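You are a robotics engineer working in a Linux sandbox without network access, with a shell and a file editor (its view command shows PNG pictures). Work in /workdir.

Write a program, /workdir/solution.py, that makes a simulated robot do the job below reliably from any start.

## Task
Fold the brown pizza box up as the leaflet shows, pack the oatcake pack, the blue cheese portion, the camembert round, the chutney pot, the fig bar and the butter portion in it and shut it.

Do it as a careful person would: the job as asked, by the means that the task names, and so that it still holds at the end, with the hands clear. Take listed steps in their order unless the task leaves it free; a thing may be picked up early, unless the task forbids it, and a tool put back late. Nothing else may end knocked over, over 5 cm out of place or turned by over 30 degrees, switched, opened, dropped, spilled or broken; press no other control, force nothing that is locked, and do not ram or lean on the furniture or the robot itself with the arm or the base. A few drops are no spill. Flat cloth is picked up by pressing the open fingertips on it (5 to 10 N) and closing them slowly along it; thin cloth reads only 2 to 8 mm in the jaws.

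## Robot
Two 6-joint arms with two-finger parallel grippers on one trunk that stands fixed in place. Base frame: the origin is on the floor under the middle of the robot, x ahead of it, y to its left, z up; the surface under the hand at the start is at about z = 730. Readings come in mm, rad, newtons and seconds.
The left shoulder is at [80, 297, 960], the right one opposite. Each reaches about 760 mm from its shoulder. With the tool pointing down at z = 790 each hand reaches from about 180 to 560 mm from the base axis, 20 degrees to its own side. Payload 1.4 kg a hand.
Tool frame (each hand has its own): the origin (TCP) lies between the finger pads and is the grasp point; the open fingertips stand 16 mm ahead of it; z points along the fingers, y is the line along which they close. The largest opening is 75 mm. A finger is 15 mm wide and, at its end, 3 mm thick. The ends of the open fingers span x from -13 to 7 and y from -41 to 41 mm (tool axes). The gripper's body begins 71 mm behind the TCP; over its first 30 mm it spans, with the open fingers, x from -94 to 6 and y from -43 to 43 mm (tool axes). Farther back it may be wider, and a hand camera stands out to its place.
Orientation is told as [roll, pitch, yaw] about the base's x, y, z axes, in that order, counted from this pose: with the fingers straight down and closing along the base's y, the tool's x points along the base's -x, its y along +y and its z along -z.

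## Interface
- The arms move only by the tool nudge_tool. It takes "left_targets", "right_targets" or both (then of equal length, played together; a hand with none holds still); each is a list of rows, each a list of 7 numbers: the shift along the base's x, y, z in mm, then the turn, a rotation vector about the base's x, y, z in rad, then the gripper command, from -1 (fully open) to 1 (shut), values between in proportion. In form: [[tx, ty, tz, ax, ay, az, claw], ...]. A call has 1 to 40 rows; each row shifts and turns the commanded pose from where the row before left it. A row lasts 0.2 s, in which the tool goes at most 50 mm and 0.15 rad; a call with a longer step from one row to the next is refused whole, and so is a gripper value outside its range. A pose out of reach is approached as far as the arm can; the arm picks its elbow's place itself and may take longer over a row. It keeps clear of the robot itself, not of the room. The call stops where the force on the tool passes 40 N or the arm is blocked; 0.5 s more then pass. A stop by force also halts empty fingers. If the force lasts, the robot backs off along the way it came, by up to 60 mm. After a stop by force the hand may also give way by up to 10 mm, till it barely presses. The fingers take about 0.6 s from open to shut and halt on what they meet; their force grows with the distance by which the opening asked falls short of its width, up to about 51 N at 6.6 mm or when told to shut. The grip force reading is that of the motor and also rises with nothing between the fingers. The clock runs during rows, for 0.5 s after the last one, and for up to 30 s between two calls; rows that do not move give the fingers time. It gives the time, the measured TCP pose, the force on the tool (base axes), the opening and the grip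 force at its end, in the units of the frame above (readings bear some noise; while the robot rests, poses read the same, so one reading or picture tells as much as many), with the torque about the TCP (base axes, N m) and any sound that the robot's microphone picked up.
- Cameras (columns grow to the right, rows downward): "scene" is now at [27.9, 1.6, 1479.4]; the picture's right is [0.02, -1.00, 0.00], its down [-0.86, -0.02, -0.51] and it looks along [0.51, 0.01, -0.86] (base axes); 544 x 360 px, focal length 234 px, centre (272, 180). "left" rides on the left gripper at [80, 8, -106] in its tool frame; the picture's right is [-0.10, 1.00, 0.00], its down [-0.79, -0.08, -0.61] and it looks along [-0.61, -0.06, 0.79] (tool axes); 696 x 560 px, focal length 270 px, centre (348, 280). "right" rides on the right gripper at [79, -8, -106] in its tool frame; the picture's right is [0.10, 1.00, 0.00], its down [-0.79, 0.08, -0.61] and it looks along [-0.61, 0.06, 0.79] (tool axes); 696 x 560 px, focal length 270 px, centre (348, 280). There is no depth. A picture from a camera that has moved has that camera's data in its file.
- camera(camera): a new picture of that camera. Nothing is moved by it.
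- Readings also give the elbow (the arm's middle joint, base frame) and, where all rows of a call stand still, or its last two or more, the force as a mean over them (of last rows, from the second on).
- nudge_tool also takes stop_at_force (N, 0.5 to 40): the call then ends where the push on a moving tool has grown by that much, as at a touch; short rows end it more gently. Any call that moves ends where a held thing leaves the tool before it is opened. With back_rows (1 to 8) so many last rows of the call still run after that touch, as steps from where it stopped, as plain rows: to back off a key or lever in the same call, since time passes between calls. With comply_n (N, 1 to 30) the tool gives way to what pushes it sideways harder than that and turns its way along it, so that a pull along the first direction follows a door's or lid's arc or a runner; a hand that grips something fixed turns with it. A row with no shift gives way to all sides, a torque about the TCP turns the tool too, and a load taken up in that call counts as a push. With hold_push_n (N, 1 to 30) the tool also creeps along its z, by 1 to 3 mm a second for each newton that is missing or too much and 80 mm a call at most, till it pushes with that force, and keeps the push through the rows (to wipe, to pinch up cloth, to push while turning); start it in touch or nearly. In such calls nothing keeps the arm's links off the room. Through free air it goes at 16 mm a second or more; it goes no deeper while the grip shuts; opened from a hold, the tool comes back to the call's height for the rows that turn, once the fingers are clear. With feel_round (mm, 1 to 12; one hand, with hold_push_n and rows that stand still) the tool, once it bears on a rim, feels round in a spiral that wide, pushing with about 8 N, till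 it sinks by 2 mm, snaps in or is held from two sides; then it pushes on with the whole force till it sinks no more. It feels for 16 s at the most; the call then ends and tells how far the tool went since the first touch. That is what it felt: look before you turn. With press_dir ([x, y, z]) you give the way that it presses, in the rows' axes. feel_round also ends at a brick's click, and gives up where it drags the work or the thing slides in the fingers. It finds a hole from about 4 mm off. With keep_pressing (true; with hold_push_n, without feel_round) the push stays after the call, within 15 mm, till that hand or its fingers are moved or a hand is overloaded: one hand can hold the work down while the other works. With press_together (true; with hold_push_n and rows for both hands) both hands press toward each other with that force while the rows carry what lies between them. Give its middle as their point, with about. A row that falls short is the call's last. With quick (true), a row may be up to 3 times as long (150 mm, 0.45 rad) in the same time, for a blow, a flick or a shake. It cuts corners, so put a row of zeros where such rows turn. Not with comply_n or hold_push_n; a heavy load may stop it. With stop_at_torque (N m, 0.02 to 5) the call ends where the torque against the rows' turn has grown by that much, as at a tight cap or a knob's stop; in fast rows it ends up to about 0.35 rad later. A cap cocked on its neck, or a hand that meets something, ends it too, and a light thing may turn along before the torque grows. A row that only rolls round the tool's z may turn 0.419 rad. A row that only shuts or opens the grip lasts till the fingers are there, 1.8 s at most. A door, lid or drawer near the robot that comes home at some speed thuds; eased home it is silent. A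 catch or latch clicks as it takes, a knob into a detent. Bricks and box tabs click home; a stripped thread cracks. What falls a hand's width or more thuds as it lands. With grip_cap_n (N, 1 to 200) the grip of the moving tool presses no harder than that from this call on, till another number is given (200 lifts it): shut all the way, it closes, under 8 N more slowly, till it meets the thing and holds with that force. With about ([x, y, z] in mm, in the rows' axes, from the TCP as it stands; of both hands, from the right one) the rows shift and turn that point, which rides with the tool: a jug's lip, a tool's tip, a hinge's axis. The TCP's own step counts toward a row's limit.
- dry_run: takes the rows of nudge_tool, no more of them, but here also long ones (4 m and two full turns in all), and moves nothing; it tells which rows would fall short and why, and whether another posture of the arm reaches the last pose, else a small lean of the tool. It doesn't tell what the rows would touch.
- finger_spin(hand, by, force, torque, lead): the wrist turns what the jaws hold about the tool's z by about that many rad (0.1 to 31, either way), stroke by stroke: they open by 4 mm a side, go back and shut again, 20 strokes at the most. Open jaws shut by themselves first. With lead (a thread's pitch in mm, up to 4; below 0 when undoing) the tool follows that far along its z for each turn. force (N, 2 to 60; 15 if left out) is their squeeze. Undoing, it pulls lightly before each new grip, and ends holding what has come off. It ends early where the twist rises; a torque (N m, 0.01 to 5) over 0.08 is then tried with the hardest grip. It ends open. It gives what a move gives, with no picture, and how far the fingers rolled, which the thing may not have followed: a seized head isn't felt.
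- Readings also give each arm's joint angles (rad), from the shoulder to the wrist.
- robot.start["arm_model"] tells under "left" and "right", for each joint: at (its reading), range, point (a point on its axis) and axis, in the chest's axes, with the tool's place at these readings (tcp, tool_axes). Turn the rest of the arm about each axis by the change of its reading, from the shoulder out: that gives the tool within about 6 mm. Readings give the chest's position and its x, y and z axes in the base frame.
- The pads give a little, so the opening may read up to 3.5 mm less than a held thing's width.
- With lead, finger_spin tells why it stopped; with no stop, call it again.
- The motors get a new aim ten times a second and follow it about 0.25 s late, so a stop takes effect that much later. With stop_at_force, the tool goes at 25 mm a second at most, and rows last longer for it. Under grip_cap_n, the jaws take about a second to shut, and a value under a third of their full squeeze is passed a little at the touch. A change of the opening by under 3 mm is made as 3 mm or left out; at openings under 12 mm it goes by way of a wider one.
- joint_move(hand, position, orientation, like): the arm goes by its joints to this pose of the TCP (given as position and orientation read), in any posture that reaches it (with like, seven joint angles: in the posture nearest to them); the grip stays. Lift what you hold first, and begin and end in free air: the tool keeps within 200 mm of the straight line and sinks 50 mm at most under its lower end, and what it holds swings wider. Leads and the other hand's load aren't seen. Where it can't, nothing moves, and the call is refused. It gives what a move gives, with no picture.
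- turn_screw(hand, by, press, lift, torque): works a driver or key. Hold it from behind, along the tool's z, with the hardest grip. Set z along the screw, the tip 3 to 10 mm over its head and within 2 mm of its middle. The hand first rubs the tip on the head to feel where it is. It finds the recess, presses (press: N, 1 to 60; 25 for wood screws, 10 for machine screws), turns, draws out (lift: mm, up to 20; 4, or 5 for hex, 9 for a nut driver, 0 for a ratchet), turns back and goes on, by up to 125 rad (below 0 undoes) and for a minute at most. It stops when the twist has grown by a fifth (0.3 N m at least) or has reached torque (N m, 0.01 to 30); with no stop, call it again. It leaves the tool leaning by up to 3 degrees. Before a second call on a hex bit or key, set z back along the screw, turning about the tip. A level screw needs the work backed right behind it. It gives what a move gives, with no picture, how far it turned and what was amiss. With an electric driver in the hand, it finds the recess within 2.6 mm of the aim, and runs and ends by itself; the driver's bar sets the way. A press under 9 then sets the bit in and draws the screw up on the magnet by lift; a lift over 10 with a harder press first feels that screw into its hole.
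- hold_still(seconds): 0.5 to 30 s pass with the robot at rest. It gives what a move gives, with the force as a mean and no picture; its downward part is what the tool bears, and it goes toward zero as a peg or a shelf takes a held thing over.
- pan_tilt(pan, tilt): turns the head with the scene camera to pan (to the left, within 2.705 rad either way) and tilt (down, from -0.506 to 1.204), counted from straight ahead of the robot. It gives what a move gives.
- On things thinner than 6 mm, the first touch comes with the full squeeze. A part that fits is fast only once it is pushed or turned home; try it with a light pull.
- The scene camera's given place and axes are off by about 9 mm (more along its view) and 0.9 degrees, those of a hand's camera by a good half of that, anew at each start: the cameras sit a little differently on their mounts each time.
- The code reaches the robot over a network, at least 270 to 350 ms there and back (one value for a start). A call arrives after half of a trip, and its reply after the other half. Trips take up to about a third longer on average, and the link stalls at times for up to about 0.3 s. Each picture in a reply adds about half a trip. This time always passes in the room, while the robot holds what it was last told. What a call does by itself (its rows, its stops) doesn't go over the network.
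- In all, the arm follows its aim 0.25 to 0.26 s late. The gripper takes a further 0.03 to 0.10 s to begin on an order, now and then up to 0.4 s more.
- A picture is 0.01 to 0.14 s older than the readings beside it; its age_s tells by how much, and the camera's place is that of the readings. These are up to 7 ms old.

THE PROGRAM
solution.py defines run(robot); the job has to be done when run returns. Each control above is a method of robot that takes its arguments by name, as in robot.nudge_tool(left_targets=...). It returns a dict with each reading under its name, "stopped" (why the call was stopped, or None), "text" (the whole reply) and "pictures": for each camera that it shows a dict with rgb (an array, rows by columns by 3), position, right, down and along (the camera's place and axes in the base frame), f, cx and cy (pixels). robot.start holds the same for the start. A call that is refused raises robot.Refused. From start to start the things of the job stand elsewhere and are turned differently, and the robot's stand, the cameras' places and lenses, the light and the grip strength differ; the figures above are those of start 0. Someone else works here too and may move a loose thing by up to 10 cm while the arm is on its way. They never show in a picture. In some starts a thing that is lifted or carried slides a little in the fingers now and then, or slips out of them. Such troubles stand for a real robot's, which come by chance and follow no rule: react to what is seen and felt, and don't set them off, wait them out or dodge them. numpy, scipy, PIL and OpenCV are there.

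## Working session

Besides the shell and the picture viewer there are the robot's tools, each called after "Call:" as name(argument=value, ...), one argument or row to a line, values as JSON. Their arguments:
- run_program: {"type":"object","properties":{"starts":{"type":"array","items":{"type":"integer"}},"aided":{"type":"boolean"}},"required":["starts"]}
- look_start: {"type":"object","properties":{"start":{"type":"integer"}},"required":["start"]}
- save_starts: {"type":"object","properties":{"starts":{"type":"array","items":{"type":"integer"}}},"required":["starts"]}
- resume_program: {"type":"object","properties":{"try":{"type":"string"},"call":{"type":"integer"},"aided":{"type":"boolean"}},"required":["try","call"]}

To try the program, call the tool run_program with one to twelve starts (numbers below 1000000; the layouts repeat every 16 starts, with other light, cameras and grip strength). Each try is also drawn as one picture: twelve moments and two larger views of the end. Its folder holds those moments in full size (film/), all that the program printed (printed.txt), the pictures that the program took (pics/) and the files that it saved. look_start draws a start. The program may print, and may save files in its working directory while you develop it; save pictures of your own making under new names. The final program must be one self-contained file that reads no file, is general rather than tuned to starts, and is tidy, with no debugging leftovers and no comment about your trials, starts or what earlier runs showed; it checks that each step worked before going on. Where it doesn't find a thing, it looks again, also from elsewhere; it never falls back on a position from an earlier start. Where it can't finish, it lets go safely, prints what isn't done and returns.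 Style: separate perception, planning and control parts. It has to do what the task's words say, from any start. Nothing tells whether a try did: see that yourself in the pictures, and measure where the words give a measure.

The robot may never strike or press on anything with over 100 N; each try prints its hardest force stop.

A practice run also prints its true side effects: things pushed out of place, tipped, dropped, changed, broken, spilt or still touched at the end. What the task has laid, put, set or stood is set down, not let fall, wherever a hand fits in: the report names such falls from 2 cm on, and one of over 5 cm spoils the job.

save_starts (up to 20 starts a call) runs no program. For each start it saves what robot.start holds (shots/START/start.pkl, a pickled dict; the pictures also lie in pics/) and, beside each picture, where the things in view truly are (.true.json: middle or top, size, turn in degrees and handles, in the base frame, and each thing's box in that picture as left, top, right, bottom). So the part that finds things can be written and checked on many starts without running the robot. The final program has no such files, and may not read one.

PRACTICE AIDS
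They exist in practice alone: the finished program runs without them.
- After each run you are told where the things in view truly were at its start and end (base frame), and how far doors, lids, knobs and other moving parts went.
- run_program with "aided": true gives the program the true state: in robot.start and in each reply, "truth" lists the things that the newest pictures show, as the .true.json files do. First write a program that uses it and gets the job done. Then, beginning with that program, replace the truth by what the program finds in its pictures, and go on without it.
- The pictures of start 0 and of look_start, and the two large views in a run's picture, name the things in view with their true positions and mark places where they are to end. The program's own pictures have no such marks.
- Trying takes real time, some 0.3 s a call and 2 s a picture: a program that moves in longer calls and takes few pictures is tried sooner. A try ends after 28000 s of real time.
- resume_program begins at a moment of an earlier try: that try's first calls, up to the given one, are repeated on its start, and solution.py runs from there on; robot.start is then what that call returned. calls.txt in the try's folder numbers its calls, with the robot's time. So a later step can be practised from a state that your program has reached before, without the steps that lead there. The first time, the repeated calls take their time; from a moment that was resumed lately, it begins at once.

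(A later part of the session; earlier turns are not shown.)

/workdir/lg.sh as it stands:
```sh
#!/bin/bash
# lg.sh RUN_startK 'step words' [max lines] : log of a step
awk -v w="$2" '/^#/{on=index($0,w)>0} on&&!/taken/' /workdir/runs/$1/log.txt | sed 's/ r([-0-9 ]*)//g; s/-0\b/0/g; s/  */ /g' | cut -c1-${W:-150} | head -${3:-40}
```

```bash
cd /workdir; cat src/d_ctl.py
```

```text
# ======================================================================================= control

FRICTION = np.array([0.0048, 0.017, 0.012, 0.013, 0.012, 0.010])    # dead band of each joint, rad
STIFFNESS = np.array([80, 80, 80, 10, 10, 10.0])                     # N m / rad
FLEX = rad([0.2, 0.03, 0.11, 0.4, 0.32, 0.3])                        # bend that the readings miss, rad / N m
HOVER, SHUT, NONE = 72.0, 75.0, np.zeros(3)


class Interrupted(Exception):
    """A move was stopped, refused or is out of reach."""


def clearance(spheres, others):
    return (norm(spheres[:, None, :3] - others[:, :3], axis=2) - spheres[:, None, 3] - others[:, 3]).min(initial=np.inf)


class Hand:
    """Turns aims for a fingertip (pose, width, push) into rows that allow for the arm's errors, sag and friction."""

    def __init__(self, name, start):
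        self.name = name
        self.arm = self.nominal = Arm(start, name)
        self.offsets, self.gains = np.zeros((2, 6))
        self.aim = SimpleNamespace(width=75.0, squeeze=0.0, finger=0, load=0.0)
        self.restart(start)
        self.adrift = False

    def true_joints(self, joints):
        return joints + self.offsets + self.gains * (joints - self.arm.home)

    def nominal_joints(self, q):
        return (q - self.offsets + self.gains * self.arm.home) / (1 + self.gains)

    def calibrate(self, arm, offsets, gains):
        joints = self.nominal_joints(self.aim.q)
        self.arm, self.offsets, self.gains = arm, offsets, gains
        self.aim.q = self.true_joints(joints)
        self.sent = copy.copy(self.aim)

    def read(self, reply):
        self.read_pose = (np.array(reply[self.name + '_position']),
                          Rotation.from_euler('xyz', reply[self.name + '_orientation']).as_matrix() @ DOWN_POSE)
        self.read_joints = self.nominal.follow(*self.read_pose, np.array(reply[self.name + '_joint angles'])[JOINTS], -0.1)[0]
        self.bent_joints = self.read_joints + FLEX * (self.arm.gravity(self.read_joints) - self.aim.torque)
        self.width, self.grip = reply[self.name + '_gripper_width'], reply[self.name + '_gripper_force']

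    def restart(self, reply):
        """Aim at where the arm is, as the robot does after a stop."""
        aim = self.aim
        aim.torque, aim.lead, aim.force, aim.moment = np.zeros(6), np.zeros(6), NONE, NONE
        self.read(reply)
        aim.q, aim.plain, aim.pose = self.q, self.read_joints, self.read_pose
        self.rows, self.sent, self.adrift = [], copy.copy(aim), True

    def rejoin(self, done):
        """After a harmless stop, lead from where the arm is back to the rows that were still to come."""
        rows, (p, R) = np.reshape(self.rows[done:], (-1, 7)), self.aim.pose
        for row in rows[::-1]:
            p, R = p - row[:3], spin(-row[3:6]) @ R
        step = np.r_[p - self.read_pose[0], turn_between(self.read_pose[1], R)] / 5
        self.rows = [[*map(float, step), float(rows[0, 6]) if len(rows) else self.claw()]] * 5 + rows.tolist()
        self.adrift = True

    def cancel(self):
        self.rows, self.aim = [], copy.copy(self.sent)

    @property
    def q(self):
        return self.true_joints(self.bent_joints)

    def tip(self, finger=0):
        """Where the fingertip is, and the tool's orientation."""
        p, R = self.arm.pose(self.q)
        return p + R @ tip_offset(finger, self.width), R

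    def aimed_tip(self, finger=0):
        p, R = self.arm.pose(self.aim.q)
        return p + R @ tip_offset(finger, self.aim.width), R

    def spheres(self):
        return self.arm.spheres(self.aim.q, self.aim.width)

    def holds(self, least, most):
        return least <= self.width <= most

    def joints_for(self, point, R, finger=0, width=0.0):
        """Joint angles that put the fingertip there, clear of their limits and of the trunk, or None."""
        q = self.arm.solve(point - R @ tip_offset(finger, width), R)
        if q is None:
            return None
        joints, (x, _, z, radius) = self.nominal_joints(q), self.arm.spheres(q, width)[12:].T
        free = np.minimum(joints - self.arm.low, self.arm.high - joints).min() > 0.03
        trunk = np.hypot(np.maximum(x - 135, 0), np.maximum(abs(z - 845) - 45, 0)) - radius
        return q if free and trunk.min() > 15 else None

    def reaches(self, point, R, finger=0, width=0.0):
        return self.joints_for(point, R, finger, width) is not None

    def bearing(self, point):
        return deg(np.arctan2(*(point - self.arm.points[0])[1::-1]))

    def leaned(self, point, R):
        """The orientation nearest to R, leaning to or from the shoulder, in which the point is reached."""
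        axis = cross(point - self.arm.points[0], UP)
        for lean in sorted(range(-45, 70, 3), key=abs):
            if self.reaches(point, turn(axis, lean) @ R):
                return turn(axis, lean) @ R
        raise Interrupted('out of reach')

    def claw(self):
        return float(np.clip(1 - 2 * (self.aim.width - self.aim.squeeze) / 75, -1, 1))

    def add_row(self, q, lead=1.0):
        aim = self.aim
        p, R, points, axes = self.arm.chain(q)
        aim.torque = cross(axes, p + R @ tip_offset(aim.load, aim.width) - points) @ aim.force / 1000 + axes @ aim.moment
        plain = self.nominal_joints(q) - FLEX * self.arm.gravity(q) + aim.torque * (FLEX + 1 / STIFFNESS)
        aim.lead = np.clip(aim.lead + 4 * (plain - aim.plain), -FRICTION * lead, FRICTION * lead)
        pose = self.nominal.pose(np.clip(plain + aim.lead, self.arm.low + 0.01, self.arm.high - 0.01))
        step = np.r_[pose[0] - aim.pose[0], turn_between(aim.pose[1], pose[1])]
        count = int(max(norm(step[:3]) / 49, norm(step[3:]) / 0.148)) + 1
        self.rows += [[*map(float, step / count), self.claw()]] * count
        aim.q, aim.plain, aim.pose = q, plain, pose

    def rest(self, count):
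        self.rows += [[0.0] * 6 + [self.claw()]] * count

    def go(self, point=None, R=None, width=None, squeeze=0.0, finger=None, force=NONE, moment=NONE, load=None,
           speed=120.0, swing=0.55):
        """Move the fingertip straight to a point, where it pushes with `force` and twists with `moment`.

        What is left out stays, but for the push. `load` shares the push between the fingers (-1 to 1)."""
        aim, old = self.aim, copy.copy(self.aim)
        aim.finger = aim.finger if finger is None else finger
        start, facing = self.aimed_tip(aim.finger)
        point, rotation = start if point is None else point, NONE if R is None else turn_between(facing, R)
        width, aim.squeeze = (aim.width, aim.squeeze) if width is None else (width, squeeze)
        ends = {'width': width, 'force': force, 'moment': moment, 'load': aim.finger if load is None else load}
        count = int(max(max(norm(point - start), abs(width - old.width)) / speed / 0.2, norm(rotation) / swing / 0.2,
                        norm(force - old.force) / 4)) + 1
        for share in np.arange(1, count + 1) / count:
            for key, end in ends.items():
                setattr(aim, key, getattr(old, key) + (end - getattr(old, key)) * share)
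            R = spin(rotation * share) @ facing
            q, short = self.arm.follow(start + (point - start) * share - R @ tip_offset(aim.finger, aim.width), R, aim.q)
            if short > 15:
                raise Interrupted('out of reach')
            self.add_row(q)

    def route(self, target, height):
        """Joint angles on the way to `target`: up to the height if need be, across, and down."""
        (start, _), end = self.aimed_tip(), self.arm.pose(target)
        end = end[0] + end[1] @ tip_offset(0, 0)
        corners = [start, np.r_[start[:2], max(start[2], TABLE + height)], np.r_[end[:2], max(end[2], TABLE + height)], end]
        postures, path = [self.aim.q, self.aim.q, target, target], []
        for a, b, qa, qb in zip(corners, corners[1:], postures, postures[1:]):
            swing = max(norm(turn_between(self.arm.pose(qa)[1], self.arm.pose(qb)[1])), 0.8 * abs(qb - qa).max())
            count = int(np.ceil(max(norm(b - a) / 45, swing / 0.14) - 0.05))
            for share in np.arange(1, count + 1) / max(count, 1):
                q = qa + (qb - qa) * share
                R = self.arm.pose(q)[1]
                path.append(self.arm.follow(a + (b - a) * share - R @ tip_offset(0, 0), R, q, 0.04)[0])
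        return path + [target]

    def travel(self, point, R, width, finger, obstacles):
        """Go through free air, as low as the obstacles (spheres) allow."""
        target = self.joints_for(point, R, finger, 0 if width is None else width)
        if target is None:
            raise Interrupted('out of reach')
        aim, ends, gaps = self.aim, [self.aim.q, target], {}
        wanted = min([12] + [clearance(self.arm.spheres(q, aim.width), obstacles) - 2 for q in ends])
        for height in (HOVER, 130, 200, 270, 330):
            gaps[height] = min(wanted, *(clearance(self.arm.spheres(q, aim.width), obstacles) for q in self.route(target, height)))
            if gaps[height] == wanted:
                break
        dip = min(0.3 * norm((point - self.aimed_tip()[0])[:2]), 32)    # the joints lag unevenly on a long way
        aim.force, aim.moment, aim.finger = NONE, NONE, finger
        for q in self.route(target, max(gaps, key=gaps.get) + dip):
            if width is not None and self.aimed_tip()[0][2] > TABLE + HOVER - 15:
                aim.width, aim.squeeze = width, 0.0
            self.add_row(q)
        if width is not None:
            aim.width, aim.squeeze = width, 0.0
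        self.rest(2)


class Body:
    """Both hands, and the calls to the robot."""

    def __init__(self, robot):
        self.robot = robot
        self.hands = self.left, self.right = Hand('left', robot.start), Hand('right', robot.start)
        self.reply, self.heard = robot.start, ''

    def other(self, hand):
        return self.left if hand is self.right else self.right

    def take(self, reply):
        self.reply = reply
        self.heard += str(reply.get('heard', ''))
        for hand in self.hands:
            hand.read(reply)

    def fell_short(self, hand):
        """How far the last call fell short of the hand's rows, in mm."""
        notes = ' '.join(str(note) for key, note in self.reply.items() if key.startswith(hand.name + ' hand out of reach'))
        hand.adrift |= bool(notes)
        return max([max(float(mm), 150 * float(angle)) for mm, angle in re.findall(r'([\d.]+) mm and ([\d.]+) rad', notes)], default=0)

    def play(self, cap=None, slack=9, rejoins=3):
        """Send the rows that the hands have gathered; `cap` limits their grip from here on."""
        moving = [hand for hand in self.hands if hand.rows]
        count = max([len(hand.rows) for hand in moving], default=0)
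        for hand in moving:
            hand.rest(count - len(hand.rows))
        for first in range(0, count, 40):
            call = {hand.name + '_targets': hand.rows[first:first + 40] for hand in moving}
            try:
                self.take(self.robot.nudge_tool(**call, **({} if cap is None else {'grip_cap_n': cap})))
            except self.robot.Refused as refusal:
                raise Interrupted(str(refusal))
            slip = re.search(r'row (\d+) \((left|right) hand\): the held thing left', self.reply['stopped'] or '')
            if slip and rejoins and not getattr(self, slip[2]).aim.squeeze:    # card has slid through open jaws
                for hand in self.hands:
                    hand.rejoin(first + int(slip[1]) - 1)
                return self.play(cap, slack, rejoins - 1)
            lost = self.hands if self.reply['stopped'] else [hand for hand in moving if self.fell_short(hand) > slack]
            if lost:
                for hand in {*lost, *moving}:
                    hand.restart(self.reply)
                raise Interrupted(self.reply['stopped'] or 'fell short')
        for hand in moving:
            hand.rows, hand.sent = [], copy.copy(hand.aim)

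    def wait(self, seconds):
        self.play()
        self.take(self.robot.hold_still(seconds=seconds))

    def settle(self, hand, cap=None):
        """Play the rows, then take out what the joints' friction has left of the way."""
        self.play(cap)
        for _ in range(2):
            if norm((hand.tip()[0] - hand.aimed_tip()[0])[:2]) < 2.5:
                break
            hand.aim.lead = hand.aim.lead + hand.aim.q - hand.q
            hand.add_row(hand.aim.q, lead=1.8)
            hand.rest(1)
            self.play()

    def regain(self, hand):
        """In free air: make the robot's commanded pose known again after a stop."""
        position, R = hand.aim.pose
        angles = Rotation.from_matrix(R @ DOWN_POSE).as_euler('xyz')
        try:
            self.take(self.robot.joint_move(hand=hand.name, position=position.tolist(), orientation=angles.tolist(),
                                            like=list(self.reply[hand.name + '_joint angles'])))
            hand.adrift = False
        except self.robot.Refused:
            hand.adrift = True

    def withdraw(self, hand):
        """Let go, draw the fingers out along themselves and rise."""
        for step in range(4):
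            point, R = hand.tip()
            if step and point[2] > TABLE + HOVER - 12:
                break
            try:
                if step == 0:
                    hand.go(point, R, hand.width, finger=0)
                    hand.go(width=min(hand.width + 25, 75))
                    hand.rest(2)
                    point = point - 30 * R[:, 2]
                    hand.go(point, hand.leaned(point, R), speed=70)
                hand.go(width=75)
                hand.rest(1)
                point = point + UP * max(TABLE + HOVER + 5 - point[2], 10)
                hand.go(point, hand.leaned(point, R))
                hand.rest(1)
                self.play(cap=200)
            except Interrupted:
                hand.cancel()
        if hand.adrift:
            self.regain(hand)

    def shoot(self, hand, picture=None):
        if picture is None:
            self.wait(0.5)    # the camera comes to rest later than the readings do
            picture = self.robot.camera(camera=hand.name)['pictures'][hand.name]
        other = self.other(hand)
        return Shot(picture, hand.name, hand.nominal, hand.read_joints, hand.bent_joints, hand.width,
                    other.arm.spheres(other.q, other.width))
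```

```bash
cd /workdir; W=165 ./lg.sh 067_start151 "near wing" 200 | head -100; grep -n "PANELS = " -A22 src/a_geom.py | cut -c1-170
```

```text
# fold the near wing n=229 t=612 cpu=18
 230 617s R(-161 -255 75) e(-2 2 -3) f(0 -1 -2) w60 g0 | [448 -106 -1]
 231 618s | [448 -106 -1]
 232 look38 r ok 0.76/32 (443 -104 0) err(-5 2 1) | [448 -106 -1]
 = near wing 0 (true 0) over 0
 > lift near wing
 233 622s R(-75 -254 21) e(-3 3 -2) f(1 -1 -4) w69 g0 | [448 -106 -1]
 234 623s R(-74 -255 21) e(-3 2 -2) f(1 -1 -3) w69 g0 | [448 -106 -1]
 235 625s R(-74 -255 21) e(-2 2 -2) f(1 -1 -4) w69 g0 | [448 -106 -1]
 236 627s R(-78 -256 0) e(-6 1 -3) f(3 -1 -26) w69 g0 | [448 -106 -1]
 237 629s R(-75 -254 2) e(-3 3 -1) f(8 -1 -23) w53 g16 | [449 -106 0]
 238 634s R(-83 -254 2) e(-11 3 -1) f(2 0 -18) w41 g5 | NW=31 [451 -105 0]
 239 636s R(-69 -255 76) e(3 2 1) f(1 -1 -4) w75 g0 | NW=14 [451 -106 0]
# fold the near wing n=239 t=636 cpu=19
 240 639s R(-160 -258 77) e(0 -1 -1) f(0 0 -1) w60 g0 | [451 -106 0]
 241 640s | [451 -106 0]
 242 look39 r ok 0.87/51 (445 -107 -1) err(-6 -1 -1) | [451 -106 0]
 = near wing 23 (true 14) over 0
 > roll_up near wing 16
 243 644s R(-86 -257 23) e(-5 0 0) f(1 0 -2) w66 g0 | [451 -106 0]
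 244 645s R(-84 -257 21) e(-2 0 -2) f(0 0 1) w66 g0 | [451 -106 0]
 245 648s R(-90 -257 1) e(-8 0 -2) f(0 0 -21) w66 g0 | NW=11 [451 -106 0]
 246 650s R(-87 -256 2) e(-2 1 -1) f(2 0 -19) w39 g0 | [451 -106 0]
 247 652s R(-87 -255 2) e(-2 2 -1) f(0 0 -17) w37 g17 | NW=30 [451 -106 0]
 248 654s R(-87 -255 3) e(-2 2 0) f(-1 0 -13) w37 g13 | NW=56 [451 -106 0]
 STOP 249 stopped in row 4 (right hand): the held thing left the tool; the commanded pose is now the measured one
 249 656s R(-90 -257 4) e(-5 0 -71) f(1 -5 -26) w35 g6 | NW=38 [451 -106 0]
 250 660s L(-155 473 202) e(-4 -2 2) f(0 0 -1) w36 g0 R(-86 -256 74) e(-1 1 -1) f(1 0 -1) w68 g0 | NW=25 [452 -106 0]
# fold the near wing n=250 t=660 cpu=19
 > regain right
 251 661s | [452 -106 0]
 252 663s R(-162 -255 77) e(-2 2 -1) f(0 -1 -4) w60 g0 | [452 -106 0]
 253 664s | [452 -106 0]
 254 look40 r ok 0.81/47 (445 -107 -1) err(-7 -1 -1) | [452 -106 0]
 = near wing -2 (true 25) over 0
 > lift near wing
 255 668s R(-76 -253 21) e(-5 4 -2) f(2 -1 -5) w70 g0 | [452 -106 0]
 256 669s R(-75 -256 21) e(-4 1 -2) f(1 -1 -3) w70 g0 | [452 -106 0]
 257 670s R(-74 -257 21) e(-2 0 -2) f(0 0 0) w70 g0 | [452 -106 0]
 258 673s R(-76 -258 0) e(-5 -1 -3) f(3 0 -23) w70 g0 | [452 -106 0]
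 259 675s R(-73 -255 1) e(-2 2 -2) f(7 0 -20) w49 g0 | [454 -106 0]
 260 679s R(-84 -255 2) e(-12 2 -1) f(2 0 -16) w33 g17 | NW=59 [454 -106 0]
 261 682s R(-71 -256 75) e(0 1 0) f(0 0 -1) w75 g0 | NW=21 [454 -103 3]
# fold the near wing n=261 t=682 cpu=19
 262 684s R(-164 -257 75) e(-4 0 -3) f(0 1 2) w60 g0 | [454 -103 3]
 263 686s | [454 -103 3]
 264 look41 r ok 0.87/49 (448 -104 3) err(-6 -1 0) | [454 -103 3]
 = near wing 27 (true 21) over 0
 > carry (438 -102 0)
 > grip_side near side 20 -1
 265 692s R(-99 19 25) e(-5 -1 2) f(1 0 -1) w2 g58 | [446 -103 3 t1]
 266 695s R(-93 22 75) e(1 2 -1) f(0 0 2) w40 g0 | [441 -107 0]
# fold the near wing n=266 t=695 cpu=20
 267 698s R(-164 -258 76) e(-5 -1 -2) f(0 0 -1) w60 g0 | [441 -107 0]
 268 699s | [441 -107 0]
 269 look42 r ok 0.86/48 (434 -108 -1) err(-7 -1 -1) NS-7 NW+7 | [441 -107 0]
 = near wing 28 (true 21) over 0
 > roll_up near wing 16
 270 703s R(-87 -259 20) e(-5 -2 -3) f(0 1 1) w66 g0 | [441 -107 0]
 271 704s R(-86 -257 19) e(-4 0 -4) f(-1 1 2) w66 g0 | [441 -107 0]
 272 705s R(-81 -257 21) e(0 0 -2) f(-1 1 4) w66 g0 | [441 -107 0]
 273 708s R(-89 -257 -1) e(-8 0 -4) f(0 0 -19) w66 g0 | [441 -107 0]
 274 710s R(-85 -256 2) e(0 1 -1) f(2 0 -22) w41 g0 | [441 -107 0]
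 275 712s R(-86 -256 2) e(-2 1 -1) f(0 0 -16) w36 g14 | NW=43 [441 -107 0]
 276 715s R(-87 -255 3) e(-2 2 0) f(-1 0 -13) w34 g10 | NW=71 [441 -107 0]
 277 718s R(-85 -257 74) e(-1 0 -1) f(1 0 -1) w68 g0 | NW=35 [441 -107 0]
# fold the near wing n=277 t=718 cpu=20
 278 721s R(-160 -256 76) e(-1 1 -2) f(0 -1 -2) w60 g0 | [441 -107 0]
 279 722s | [441 -107 0]
 280 look43 r ok 0.84/51 (434 -108 -1) err(-7 -1 -1) NS-7 | [441 -107 0]
 = near wing 17 (true 35) over 0
 > roll_up near wing 17
 281 726s R(-85 -256 20) e(-4 1 -3) f(0 0 0) w65 g0 | [441 -107 0]
 282 727s R(-85 -257 19) e(-4 0 -4) f(-1 1 3) w65 g0 | [441 -107 0]
 283 728s R(-85 -257 20) e(-3 0 -3) f(-1 1 4) w65 g0 | [441 -107 0]
 284 730s R(-88 -257 1) e(-6 0 -2) f(0 0 -21) w65 g0 | [441 -107 0]
 285 732s R(-85 -256 2) e(-1 1 -1) f(2 0 -21) w40 g0 | [441 -107 0]
 286 735s R(-86 -256 2) e(-1 1 -1) f(-1 0 -15) w19 g6 | NW=78 [440 -107 0]
 287 738s R(-83 -255 2) e(2 2 -1) f(-1 0 -12) w8 g21 | NW=120 [445 -108 -1]
 STOP 288 stopped in row 3 (right hand): the held thing left the tool; the commanded pose is now the measured one
 288 740s R(-83 -257 3) e(2 0 -72) f(-5 -8 -41) w8 g2 | NW=109 [444 -108 -1]
 289 744s L(-145 476 202) e(-6 -1 2) f(0 0 0) w36 g0 R(-87 -258 75) e(-2 -1 0) f(1 0 -2) w68 g0 | NW=64 [447 -109 -1]
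# fold the near wing n=289 t=744 cpu=20
 > regain right
 290 745s | [447 -109 -1]
 291 747s R(-164 -256 75) e(-4 1 -3) f(0 0 0) w60 g0 | [447 -109 -1]
 292 748s | [447 -109 -1]
 293 look44 r ok 0.72/33 (438 -111 -2) err(-9 -2 -1) NS-7 | [447 -109 -1]
 = near wing 2 (true 64) over 0
 > lift near wing
 294 752s R(-75 -256 21) e(-4 1 -2) f(1 0 -2) w69 g0 | [447 -109 -1]
 295 753s R(-73 -257 21) e(-2 0 -2) f(0 0 -1) w69 g0 | [447 -109 -1]
 296 756s R(-79 -257 1) e(-7 0 -2) f(2 -1 -24) w69 g0 | [447 -109 -1]
 297 758s R(-77 -256 2) e(-5 1 -1) f(6 0 -21) w49 g0 | [447 -109 -1]
 298 761s R(-78 -256 2) e(-6 1 -1) f(1 0 -15) w23 g0 | NW=85 [447 -109 -1]
 299 764s R(-69 -257 76) e(3 0 1) f(0 0 -2) w75 g0 | NW=64 [448 -110 -1]
# fold the near wing n=299 t=764 cpu=21
 300 767s R(-163 -255 78) e(-3 2 0) f(1 -1 -4) w60 g0 | [448 -110 -1]
 301 768s | [448 -110 -1]
 302 look45 r ok 0.77/37 (439 -112 -2) err(-9 -2 -1) NS-7 | [448 -110 -1]
197:PANELS = {name: Panel(name, *data) for name, data in blank_panels().items()}
198-NAMES = list(PANELS)
199-
200-
201-def rides_on(name, other):
202-    return name is not None and (name == other or rides_on(PANELS[name].parent, other))
203-
204-
205-def riders(panels):
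206-    return [name for name in NAMES if any(rides_on(name, other) for other in panels)]
207-
208-
209-RIDES = np.array([[rides_on(a, b) for b in NAMES] for a in NAMES])
210-
211-
212-def panel_poses(place, angles):
213-    """Rotation and shift of each panel, for the box's place (x, y, yaw) and its crease angles."""
214-    turns, shifts = [turn(UP, place[2])], [np.array([place[0], place[1], TABLE])]
215-    for panel, angle in zip(list(PANELS.values())[1:], angles[1:]):
216-        parent = NAMES.index(panel.parent)
217-        turns.append(turns[parent] @ turn(panel.axis, angle))
218-        shifts.append(shifts[parent] + (turns[parent] - turns[-1]) @ panel.hinge)
219-    return np.array(turns), np.array(shifts)
```

```bash
cd /workdir; cat src/b_see.py
```

```text
# ==================================================================================== perception

def edge_samples(spacing=12.0):
    """Points along all cut edges and creases of the blank."""
    rows = []
    for index, panel in enumerate(PANELS.values()):
        corners = panel.outline
        winding = np.sign(cross(corners, np.roll(corners, -1, 0))[:, 2].sum())
        for k, (a, b) in enumerate(zip(corners, np.roll(corners, -1, 0))):
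            count, along = int(round(norm(b - a) / spacing)), unit(b - a)
            for t in (np.arange(count) + 0.5) / max(count, 1):
                point, crease = a + (b - a) * t, k == len(corners) - 1
                joined = any(child.parent == panel.name and abs((point - child.hinge) @ child.out) < 0.7
                             and abs(along @ child.out) < 0.1 for child in PANELS.values())
                if panel.parent and not joined:
                    rows.append([index, crease, *point, *along, *(winding * cross(along, UP))])
    rows = np.array(rows)
    return rows[:, 0].astype(int), rows[:, 1] > 0, rows[:, 2:5], rows[:, 5:8], rows[:, 8:11]


EDGE_PANEL, EDGE_IS_CREASE, EDGE_POINT, EDGE_ALONG, EDGE_OUT = edge_samples()
HULLS = [cv2.convexHull(p.outline[:, :2].astype('f4'))[:, 0] for p in PANELS.values()]


class Camera:
    def __init__(self, picture, position, axes):
        self.f, self.centre = picture['f'], np.array([picture['cx'], picture['cy']]) - 0.5
        self.position, self.axes = position, axes

    def project(self, points):
        local = (points - self.position) @ self.axes
        depth = np.maximum(local[..., 2:], 1e-3)
        return self.centre + self.f * local[..., :2] / depth, depth[..., 0]

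    def on_plane(self, pixels, height):
        rays = np.concatenate([(pixels - self.centre) / self.f, np.ones_like(pixels[..., :1])], -1) @ self.axes.T
        return self.position + rays * (height - self.position[2]) / np.minimum(rays[..., 2:], -1e-3)


class Shot:
    """A hand camera's picture, with the arm's state and a mask of what the robot doesn't cover."""

    def __init__(self, picture, name, arm, read, joints, width, other_spheres):
        self.picture, self.name, self.joints = picture, name, joints
        self.rgb = np.asarray(picture['rgb'])
        self.smooth = cv2.GaussianBlur(self.rgb.astype('f4'), (0, 0), 0.8)
        self.grey = cv2.GaussianBlur(np.log(self.rgb.astype('f4').mean(2) + 6), (0, 0), 0.7)
        self.colours = np.log(self.smooth + 12)
        self.colours -= 0.6 * self.colours.mean(2, keepdims=True)
        p, R = arm.pose(read)
        axes = Rotation.from_matrix(np.array([picture[k] for k in ('right', 'down', 'along')]).T).as_matrix()
        self.mount, self.mount_axes = R.T @ (picture['position'] - p), R.T @ axes
        self.width, self.other_spheres = width, other_spheres
        self.clear = self.hsv = None

    def mask_robot(self, camera, tool):
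        """Mark what the robot covers, and take the colour cast out by its dark grey fingers."""
        fingers = np.array([(7, s * (self.width / 2 + y), z) for s in (-1, 1) for y in (2, 4, 6) for z in range(-45, 0, 5)])
        cast = (np.median(lookup(self.smooth, camera.project(tool[0] + fingers @ tool[1].T)[0]), 0) + 4) * (0.97, 1, 1.04)
        self.hsv = cv2.cvtColor((self.smooth * cast.mean() / cast / 255).astype('f4'), cv2.COLOR_RGB2HSV)
        covered = np.zeros(self.grey.shape, 'u1')
        parts = [[(x, y, z) for x in (-94, 10) for y in (-56, 56) for z in (-66, -135)]]
        for s in (-1, 1):
            parts.append([(x, s * (self.width / 2 + y), z) for z, low, thick in ((16, -6, 3), (-15, -30, 10), (-65, -94, 32))
                          for x in (low, 7) for y in (0, thick)])
        for part in parts:
            pixels, _ = camera.project(tool[0] + np.array(part) @ tool[1].T)
            cv2.fillConvexPoly(covered, cv2.convexHull(np.clip(pixels, -5e3, 5e3).astype('i4')), 1)
        for (u, v), depth, radius in zip(*camera.project(self.other_spheres[:, :3]), self.other_spheres[:, 3]):
            if depth > 40 and max(abs(u), abs(v)) < 5e3:
                cv2.circle(covered, (int(u), int(v)), int(1.2 * radius * camera.f / depth), 1, -1)
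        self.clear = cv2.erode(1 - covered, np.ones((15, 15)), borderValue=0).astype('f4')


def lookup(image, pixels):
    flat = np.clip(pixels, -9, 5e3).astype('f4').reshape(len(pixels), -1, 2)
    values = cv2.remap(image, flat, None, cv2.INTER_LINEAR, borderMode=cv2.BORDER_REPLICATE)
    return values.reshape(pixels.shape[:-1] + image.shape[2:])


def spots_around(centre, reach, step=5.0):
    offsets = np.arange(-reach, reach + step / 2, step)
    return np.array([(centre[0] + x, centre[1] + y) for x in offsets for y in offsets])


def fingertip_offset(shot, camera, finger):
    """How many pixels a dark fingertip shows off its place for a camera in the tool frame, and how clearly."""
    outline = np.array([(-32, 0.7, -15), (-8, 0.7, 16), (5, 1.2, 16), (5, 3.2, 16), (5, 5.7, 0), (5, 8.7, -15)])
    corners = camera.project((outline + [0, shot.width / 2, 0]) * [1, finger, 1])[0]
    sides, offset = np.diff(corners, axis=0), np.zeros(2)
    points = (corners[:-1] + sides * np.linspace(0.1, 0.9, 7)[:, None, None]).reshape(-1, 2)
    normals = np.tile(sides[:, ::-1] * [finger, -finger] / norm(sides, axis=1)[:, None], (7, 1))
    for reach, step in ((30, 1), (1, 0.2)):
        offsets = spots_around(offset, reach, step)
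        inner, outer = (lookup(shot.grey, points + offsets[:, None] + k * normals) for k in (-1.5, 1.5))
        contrast = np.maximum(outer - inner, 0)
        scores = (contrast / (contrast + 0.5)).mean(1)
        offset = offsets[scores.argmax()]
    return offset, scores.max()


def hidden_by_box(points, eye, turns, shifts, own=-1, ignore=()):
    """Which points have a panel between them and the eye."""
    hidden = np.zeros(len(points), bool)
    for k, hull in enumerate(HULLS):
        if NAMES[k] not in ignore:
            local, start = (points - shifts[k]) @ turns[k], (eye - shifts[k]) @ turns[k]
            height = (local[:, 2] - CARD / 2) * np.sign(start[2] - CARD / 2)
            share = (CARD / 2 - start[2]) / np.where(height < 0, local[:, 2] - start[2], 1)
            crossing = start[:2] + (local[:, :2] - start[:2]) * share[:, None]
            sides, offsets = np.roll(hull, -1, 0) - hull, crossing[:, None] - hull
            inside = (sides[:, 0] * offsets[..., 1] - sides[:, 1] * offsets[..., 0]) / norm(sides, axis=1) > 0.3
            hidden |= (height < -1) & inside.all(1) & (own != k)
    return hidden


class Edges:
    """The box's edges as a camera would see them, and the traces of edges in the picture across each."""

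    def __init__(self, camera, place, angles, ignore=(), only=None):
        self.camera = camera
        self.turns, self.shifts = turns, shifts = panel_poses(place, angles)
        R, angle = turns[EDGE_PANEL], np.asarray(angles)[EDGE_PANEL]
        middle, along, out = (np.einsum('nij,nj->ni', R, v) for v in (EDGE_POINT, EDGE_ALONG, EDGE_OUT))
        middle += shifts[EDGE_PANEL]
        sight = camera.position - middle
        face = np.sign((sight * R[:, :, 2]).sum(1))
        inset = EDGE_IS_CREASE * (face > 0) * CARD / 2 * np.tan(rad(np.clip(angle, 0, 120) / 2))
        points = middle + R[:, :, 2] * (face * CARD / 2)[:, None] - out * inset[:, None]
        wanted = np.array([n not in ignore and (only is None or rides_on(n, only)) for n in NAMES])[EDGE_PANEL]
        lifted = points + R[:, :, 2] * face[:, None] * 0.5 - out * EDGE_IS_CREASE[:, None]
        keep = wanted & (camera.project(points)[1] > 25)
        keep[keep] = ~hidden_by_box(lifted[keep], camera.position, turns, shifts, EDGE_PANEL[keep], ignore)
        self.panel, self.points, self.along = EDGE_PANEL[keep], points[keep], along[keep]
        self.soft = (EDGE_IS_CREASE & (angle < 14))[keep]
        self.pixels, self.depth = camera.project(self.points)
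        self.stroke = camera.project(self.points + self.along)[0] - self.pixels
        across = camera.project(self.points + out[keep])[0] - self.pixels
        self.normal = self.stroke[:, ::-1] * [1, -1] / (norm(self.stroke, axis=1)[:, None] + 1e-9)
        scale = (across * self.normal).sum(1)
        self.normal *= np.where(scale < 0, -1, 1)[:, None]
        self.step = np.where(self.soft, np.clip(0.55 * abs(scale), 0.45, 1.5), 0.6)
        cut_face_seen = (sight * out).sum(1) > 0.25 * norm(sight, axis=1)
        self.darkens = (cut_face_seen & ~EDGE_IS_CREASE)[keep]
        self.telling = (np.minimum(abs((sight * R[:, :, 2]).sum(1)) / norm(sight, axis=1) / 0.2, 1) * ~EDGE_IS_CREASE)[keep]

    def trace(self, shot, reach):
        """Peaks of edge strength (0 to 1) within `reach` steps to either side of each sample."""
        offsets = np.arange(-reach - 16, reach + 17)
        line = self.pixels[:, None] + self.normal[:, None] * (self.step[:, None] * offsets)[..., None]
        length = norm(self.stroke, axis=1, keepdims=True) + 1e-9
        taps = (self.stroke * np.clip(6 * length, 3, 14) / length)[:, None] * np.linspace(-1, 1, 9)[:, None]
        profile = lookup(shot.grey, line[:, :, None] + taps[:, None]).mean(2)
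        clear = lookup(shot.clear, line) > 0.5
        slope = gaussian_filter1d(profile, 1.7, order=1) * 6
        sharp = abs(slope) - 0.7 * abs(gaussian_filter1d(profile, 8, order=1)) * 6
        sharp *= np.where(self.darkens[:, None] & (slope > 0), 0.25, 1)
        valley = gaussian_filter1d(profile, 8) - gaussian_filter1d(profile, 3.2)
        valley -= 2.5 * abs(gaussian_filter1d(profile, 6, order=1))
        strength = np.where(self.soft[:, None], valley / 0.012, sharp / 0.05)
        peak = (strength > np.roll(strength, 1, 1)) & (strength >= np.roll(strength, -1, 1)) & (strength > 0) & clear
        self.peaks = (peak * strength ** 2 / (1 + strength ** 2))[:, 16:-16]
        self.clear = clear[:, 16:-16]
        return self

    def support(self, blur):
        """For each sample and offset: how much edge lies near, and where its middle is."""
        offsets = np.arange(self.peaks.shape[1]) - self.peaks.shape[1] // 2
        weight, moment = (gaussian_filter1d(v, blur, mode='constant') * blur * 2.5 for v in (self.peaks, self.peaks * offsets))
        return weight, moment / (weight + 1e-9)

    def gradient(self):
        """How many steps each sample moves across itself for a twist (turn, shift) of its panel."""
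        camera = self.camera
        slant = ((self.pixels - camera.centre) * self.normal).sum(1, keepdims=True)
        push = np.c_[camera.f * self.normal, -slant] @ camera.axes.T / (self.depth * self.step)[:, None]
        return np.c_[cross(self.points, push), push]


def evidence(weight, clear):
    """Log odds that a sample lies on an edge of the box."""
    return np.log(0.35 + 2.6 * np.minimum(weight, 1)) * clear


def twists(points, axes):
    return np.c_[axes, cross(points, axes)]


class Belief:
    """Gaussian estimate of the arms' errors, the box's place and its creases.

    For each arm: joint offsets (6) and gains (6), tilt and shift of its foot (6), turn and shift of its
    camera (6). JITTER is the error of a single picture's camera pose."""

    ARM = {'right': slice(0, 24), 'left': slice(24, 48)}
    PLACE, ANGLES, JITTER = slice(48, 51), slice(51, 51 + len(NAMES)), slice(-6, None)

    def __init__(self, arms):
        self.arms = arms
        self.jitter = np.array([rad(0.15)] * 3 + [0.5] * 3)
        self.cov = np.diag(np.r_[np.ones(51), np.full(len(NAMES), 1e-3), self.jitter] ** 2)
        self.mean = np.zeros(len(self.cov))
        for name, where in self.ARM.items():
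            arm = arms[name]
            p, _, points, axes = arm.chain(arm.solve(arm.middle, DOWN_POSE))
            root = np.diag(np.r_[rad([0.9] * 3 + [2.6] * 3), [0.009] * 6, rad([0.3, 0.5, 0.3]), [3.5] * 3, [rad(0.4)] * 3, [4.5] * 3])
            root[15:18, :6] = -cross(axes, p - points).T @ root[:6, :6]
            self.cov[where, where] = root @ root.T
            self.mean[where][13] = rad(-0.8)
        self.random, self.mount_checks = np.random.default_rng(0), dict.fromkeys(arms, 0)

    place = property(lambda self: self.mean[self.PLACE])
    angles = property(lambda self: self.mean[self.ANGLES])

    def true_arm(self, name, mean=None):
        """The arm as it truly stands, with the offsets and gains of its joints."""
        errors = (self.mean if mean is None else mean)[self.ARM[name]]
        return self.arms[name].moved(errors[12:15], errors[15:18]), errors[:6].copy(), errors[6:12].copy()

    def angle(self, name):
        return self.angles[NAMES.index(name)]

    def reset(self, where, values, spread):
        self.mean[where] = values
        self.cov[where, :] = self.cov[:, where] = 0
        index = np.arange(len(self.mean))[where]
        self.cov[index, index] = np.square(spread)

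    def set_angle(self, name, value, spread):
        self.reset(self.ANGLES.start + NAMES.index(name), value, spread)

    def loosen(self, shift, yaw):
        """The box may have moved by about this much."""
        self.cov[self.PLACE, self.PLACE] += np.diag([shift, shift, yaw]) ** 2

    def camera(self, shot, mean=None):
        """The camera's estimated pose, the tool's, and the twists of the camera by the state's parts."""
        mean = self.mean if mean is None else mean
        mount = mean[self.ARM[shot.name]][18:] + mean[self.JITTER]
        arm, offsets, gains = self.true_arm(shot.name, mean)
        swing = shot.joints - arm.home
        p, R, points, axes = arm.chain(shot.joints + offsets + gains * swing)
        camera = Camera(shot.picture, p + R @ (shot.mount + mount[3:]), R @ spin(mount[:3]) @ shot.mount_axes)
        joints, still = twists(points, axes), np.zeros((3, 3))
        moves = np.r_[joints, joints * swing[:, None], twists(arm.middle, np.eye(3)), np.c_[still, np.eye(3)],
                      twists(camera.position, R.T), np.c_[still, R.T]]
        return camera, (p, R), moves

    def check_mount(self, shot):
        """Learn how a camera sits on its hand from where its first pictures show the open fingertips."""
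        def camera(mount):
            return Camera(shot.picture, shot.mount + mount[3:], spin(mount[:3]) @ shot.mount_axes)

        if shot.width < 55 or self.mount_checks[shot.name] >= 6:
            return
        where = np.arange(len(self.mean))[self.ARM[shot.name]][18:]
        for finger in (-1, 1):
            mount, tip, J = self.mean[where], tip_offset(finger, shot.width) + 5 * EX, np.zeros((2, len(self.mean)))
            offset, quality = fingertip_offset(shot, camera(mount), finger)
            pixels = np.array([camera(mount + step).project(tip)[0] for step in np.eye(7, 6, -1) * 1e-4])
            J[:, where] = (pixels[1:] - pixels[0]).T / 1e-4
            weight = np.linalg.inv(J @ self.cov @ J.T + 3 * np.eye(2))
            if quality > 0.45 and offset @ weight @ offset < 16:
                gain = self.cov @ J.T @ weight
                self.mean, self.cov = self.mean + gain @ offset, self.cov - gain @ J @ self.cov
                self.mount_checks[shot.name] += 1

    def jacobian(self, shot, edges, mean):
        gradient, moves = edges.gradient(), self.camera(shot, mean)[2]
        J = np.zeros((len(gradient), len(mean)))
        J[:, self.ARM[shot.name]] = -gradient @ moves.T
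        J[:, self.JITTER] = -gradient @ moves[18:].T
        J[:, self.PLACE] = np.c_[gradient[:, 3:5], gradient @ rad(twists(edges.shifts[:1], UP[None])[0])]
        hinges, axes = (np.einsum('nij,nj->ni', edges.turns, [getattr(p, k) for p in PANELS.values()]) for k in ('hinge', 'axis'))
        creases = gradient @ rad(twists(hinges + edges.shifts, axes)).T * RIDES[edges.panel]
        J[:, self.ANGLES.start + 1:self.ANGLES.stop] = creases[:, 1:]
        return J

    def match(self, shot, mean, spread, tries, ignore=()):
        """Slide the edge model onto the picture from many starting points around `mean`.

        `spread` scales their scatter. Gives the best one's score, state and covariance, and the share of
        the edges in view that were found."""
        edges = Edges(self.camera(shot, mean)[0], mean[self.PLACE], mean[self.ANGLES], ignore)
        if len(edges.points) < 10:
            return -np.inf, mean, self.cov, 0.0
        root = np.linalg.cholesky(self.cov + 1e-12 * np.eye(len(mean)))
        J = self.jacobian(shot, edges, mean) @ root
        inside = (abs(edges.pixels - edges.camera.centre) < edges.camera.centre + 20).all(1)
        basis = np.linalg.svd(J * inside[:, None], full_matrices=False)[2][:12]
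        A, prior = J @ basis.T, np.linalg.solve(root, self.mean - mean)
        width = np.median(norm(A[inside], axis=1)) * spread if inside.any() else 0
        reach = int(np.clip(4 * width, 14, 130))
        edges.trace(shot, reach)
        states = self.random.normal(size=(tries, len(basis))) * spread * (np.arange(tries) > 0)[:, None]
        rows, outer = np.arange(len(A)), (A[:, :, None] * A[:, None]).reshape(len(A), -1)
        for blur in np.repeat([b for b in (12, 7, 4) if b < 0.6 * width] + [2.5, 1.7], 3):
            weight, middle = edges.support(blur)
            index = np.clip(np.rint(states @ A.T).astype(int) + reach, 0, 2 * reach)
            trust = weight[rows, index] / (weight[rows, index] + 0.25) / (blur + 1) ** 2 * inside
            information = (trust @ outer).reshape(tries, len(basis), -1) + np.eye(len(basis))
            states = np.linalg.solve(information, ((trust * middle[rows, index]) @ A + basis @ prior)[..., None])[..., 0]
        index = np.clip(np.rint(states @ A.T).astype(int) + reach, 0, 2 * reach)
        scores = evidence(weight[rows, index], edges.clear[rows, index]).sum(1) - ((states - basis @ prior) ** 2).sum(1)
        best = scores.argmax()
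        state = prior + basis.T @ (states[best] - basis @ prior)
        cov = root @ (np.eye(len(mean)) + basis.T @ (np.linalg.inv(information[best]) - np.eye(len(basis))) @ basis) @ root.T
        seen = edges.clear[rows, index[best]]
        found = (weight[rows, index[best]][seen] > 0.3).sum() / max(seen.sum(), 25)
        return scores[best], mean + root @ state, cov, found

    def settle(self, shot, mean, spread=1.2, tries=150, ignore=()):
        for k in range(3):
            score, mean, cov, found = self.match(shot, mean, spread * (1, 0.25, 0)[k], (tries, 20, 1)[k], ignore)
        return score, mean, cov, found

    def accept(self, score, mean, cov, found):
        if found < 0.55 or score < 8:
            return False
        self.mean, self.cov = mean, cov
        self.reset(self.JITTER, 0, self.jitter)
        for arm in self.ARM.values():
            self.cov[arm, arm] += np.diag([rad(0.02)] * 6 + [0] * 9 + [0.1] * 3 + [0] * 6) ** 2
        return True

    def rough_places(self, shot, xs, ys, yaws, ignore, count=4):
        """The likeliest places of the box on a grid, by the picture's edges of each direction."""
        maps = []
        for heading in np.arange(12) * 15:
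            u, v = np.meshgrid(np.arange(-9, 10), np.arange(-9, 10))
            along, across = u * cos(heading) + v * sin(heading), v * cos(heading) - u * sin(heading)
            bell = np.exp(-along ** 2 / 40 - across ** 2 / 4.5)
            kernels = (bell * across, bell * (across ** 2 - (bell * across ** 2).sum() / bell.sum()))
            step, valley = (cv2.filter2D(shot.grey, -1, (2 * k / abs(k).sum()).astype('f4')) for k in kernels)
            for strength in (abs(step) / 0.05, np.maximum(valley - 0.5 * abs(step), 0) / 0.02):
                near = cv2.dilate(strength ** 2 / (1 + strength ** 2) * shot.clear, np.ones((9, 9)))
                maps.append((near - cv2.GaussianBlur(near, (0, 0), 16)) * shot.clear)
        maps, camera, results = np.array(maps), self.camera(shot)[0], []
        shifts = np.array([(x, y, 0) for x in xs for y in ys])
        for yaw in yaws:
            edges = Edges(camera, (xs.mean(), ys.mean(), yaw), self.angles, ignore)
            points = edges.points[::2] + (shifts - shifts.mean(0))[:, None]
            pixels = camera.project(points)[0]
            stroke = camera.project(points + edges.along[::2])[0] - pixels
            layer = np.rint(deg(np.arctan2(stroke[..., 1], stroke[..., 0])) / 15).astype(int) % 12 * 2 + edges.soft[::2]
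            u, v = np.clip(pixels, 0, np.array(shot.grey.shape[::-1]) - 1).astype(int).T
            results.append(np.c_[shifts[:, :2], np.full(len(shifts), yaw), maps[layer.T, v, u].sum(0)])
        results, places = np.concatenate(results), []
        for _ in range(count):
            places.append(results[results[:, 3].argmax(), :3])
            results = results[(abs(results[:, :3] - places[-1]) > (20, 20, 7)).any(1)]
        return places

    def find(self, shot, xs, ys, yaws, doubtful=()):
        """Search a wide area for the box; tells whether it was found."""
        shot.mask_robot(*self.camera(shot)[:2])
        results, mean, cov, ignore = [], self.mean, self.cov, riders(doubtful)
        for place in self.rough_places(shot, xs, ys, yaws, ignore):
            self.mean, self.cov = mean.copy(), cov.copy()
            self.reset(self.PLACE, place, (25, 25, 5))
            results.append(self.settle(shot, self.mean, 0.6, 400, ignore))
        self.mean, self.cov = mean, cov
        return self.accept(*max(results, key=lambda r: r[0]))

    def scan(self, shot, mean, name, angles):
        """The angle at which a panel's cut edges fit the picture best, and their evidence; a view edge on counts little."""
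        camera, scores = self.camera(shot, mean)[0], []
        for angle in angles:
            trial = mean[self.ANGLES].copy()
            trial[NAMES.index(name)] = angle
            edges = Edges(camera, mean[self.PLACE], trial, only=name)
            scores.append(edges.telling @ evidence(edges.trace(shot, 8).support(3.0)[0][:, 8], edges.clear[:, 8]) if len(edges.points) else 0)
        return angles[np.argmax(scores)], max(scores)

    def track(self, shot, unknown=None, doubtful=()):
        """Update from a picture; tells whether the box was recognised.

        `unknown` maps panels to the range in which their angle is sought; `doubtful` ones are left out."""
        shot.mask_robot(*self.camera(shot)[:2])
        ignore, cov = riders([*(unknown or {}), *doubtful]), self.cov.copy()
        fit = self.settle(shot, self.mean, ignore=ignore)
        if fit[3] < 0.72:
            self.loosen(20, 5)
            wider = self.settle(shot, self.mean, 1.0, 600, ignore)
            if wider[0] > fit[0] + 8:
                fit = wider
            else:
                self.cov = cov
        if unknown and fit[3] > 0.45:
            mean = fit[1]
            for name, (low, high) in unknown.items():
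                angle, _ = self.scan(shot, mean, name, np.linspace(low, high, 47))
                self.set_angle(name, angle, 4)
                mean[self.ANGLES.start + NAMES.index(name)] = angle
            fit = self.settle(shot, mean, 0.1, 20, riders(doubtful))
        return self.accept(*fit)
```

```bash
cd /workdir; cat rp.py; cat /tmp/t19.py; grep -h " = " runs/067_start151/log.txt | paste -sd' ' | cut -c1-1200
```

```text
"""replay logged shots: from rp import *; S=shots('052_start12'); B,sh,d=load(run,k)"""
import pickle,glob,numpy as np,cv2,os
exec(''.join(open(f).read() for f in sorted(glob.glob('/workdir/src/*.py'))))
from functools import lru_cache
START=pickle.load(open('/workdir/shots/3/start.pkl','rb')); ARMS={h:Arm(START,h) for h in('left','right')}
@lru_cache(None)
def shots(run): return pickle.load(open(f'/workdir/runs/{run}/shots.pkl','rb'))
def picfile(run,k):
    d=shots(run)[k]; fs=sorted(glob.glob(f'/workdir/runs/{run}/pics/*.png')); fs=[f for f in fs if not os.path.basename(f).startswith('000')]
    return fs[k+len(fs)-len(shots(run))]
def load(run,k):
    d=shots(run)[k]; pic=dict(d['pic'],rgb=cv2.imread(picfile(run,k))[...,::-1].copy())
    sh=Shot(pic,d['name'],ARMS[d['name']],d['read'],d['joints'],d['width'],d['other_spheres']); sh.mount,sh.mount_axes=d['mount'],d['mount_axes']
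    B=Belief(ARMS); B.mean,B.cov=d['mean'].copy(),d['cov'].astype(float); B.cov=(B.cov+B.cov.T)/2+1e-9*np.eye(len(B.cov)); sh.mask_robot(*B.camera(sh)[:2]); return B,sh,d
def overlay(B,sh,mean,im=None,col=(255,0,0),ignore=()):
    im=sh.rgb.copy() if im is None else im; e=Edges(B.camera(sh,mean)[0],mean[B.PLACE],mean[B.ANGLES],ignore)
    for u,v in e.pixels:
        if abs(u)<2000 and abs(v)<2000: cv2.circle(im,(int(round(u)),int(round(v))),1,col,-1)
    return im
def sheet(ims,name,cols=2,scale=1,flip=True):
    ims=[cv2.resize(i[::-1,::-1] if flip else i,None,fx=scale,fy=scale,interpolation=cv2.INTER_AREA) for i in ims]; ims+=[0*ims[0]]*(-len(ims)%cols)
    cv2.imwrite(name,np.vstack([np.hstack(ims[i:i+cols]) for i in range(0,len(ims),cols)])[...,::-1])
import sys; sys.path.insert(0,'/workdir')
from rp import *
ims=[]
for run,n in(('064_start141',402),('064_start130',423),('064_start133',371),('064_start141',362),('063_start114',373),('064_start140',346)):
    k=[i for i,d in enumerate(shots(run)) if d['n']==n][0]; B,sh,d=load(run,k); ims.append(overlay(B,sh,B.mean,ignore=riders(d['doubts']))); print(run,k,d['read'].round(2),d['mean'][48:51].round(),d['box'].round(),d['mount'].round(),d['width'],d['pic'].get('age_s'))
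sheet(ims,'/tmp/v.png',3,0.75)
 = near side -0 (true 0) over 0  = near side -0 (true 0) over 0  = near side 12 (true 11) over 0  = near side 24 (true 25) over 0  = near side 81 (true 83) over 1  = far side -0 (true 0) over 0  = far side 6 (true 6) over 0  = far side 6 (true 6) over 0  = far side 32 (true 29) over 0  = far side 90 (true 88) over 1  = inner 0 (true 0) over 0  = inner 4 (true 3) over 0  = inner 13 (true 14) over 0  = flap 0 (true 0) over 0  = flap 10 (true 11) over 0  = flap 29 (true 30) over 0  = flap 79 (true 78) over 1  = near wing -0 (true 0) over 0  = near wing 23 (true 14) over 0  = near wing -2 (true 25) over 0  = near wing 27 (true 21) over 0  = near wing 28 (true 21) over 0  = near wing 17 (true 35) over 0  = near wing 2 (true 64) over 0  = near wing -0 (true 64) over 0  = near wing 17 (true 67) over 0  = near wing 19 (true 69) over 0  = near wing 5 (true 70) over 0  = near wing 31 (true 70) over 0  = near wing 21 (true 71) over 0  = near wing 5 (true 71) over 0
```

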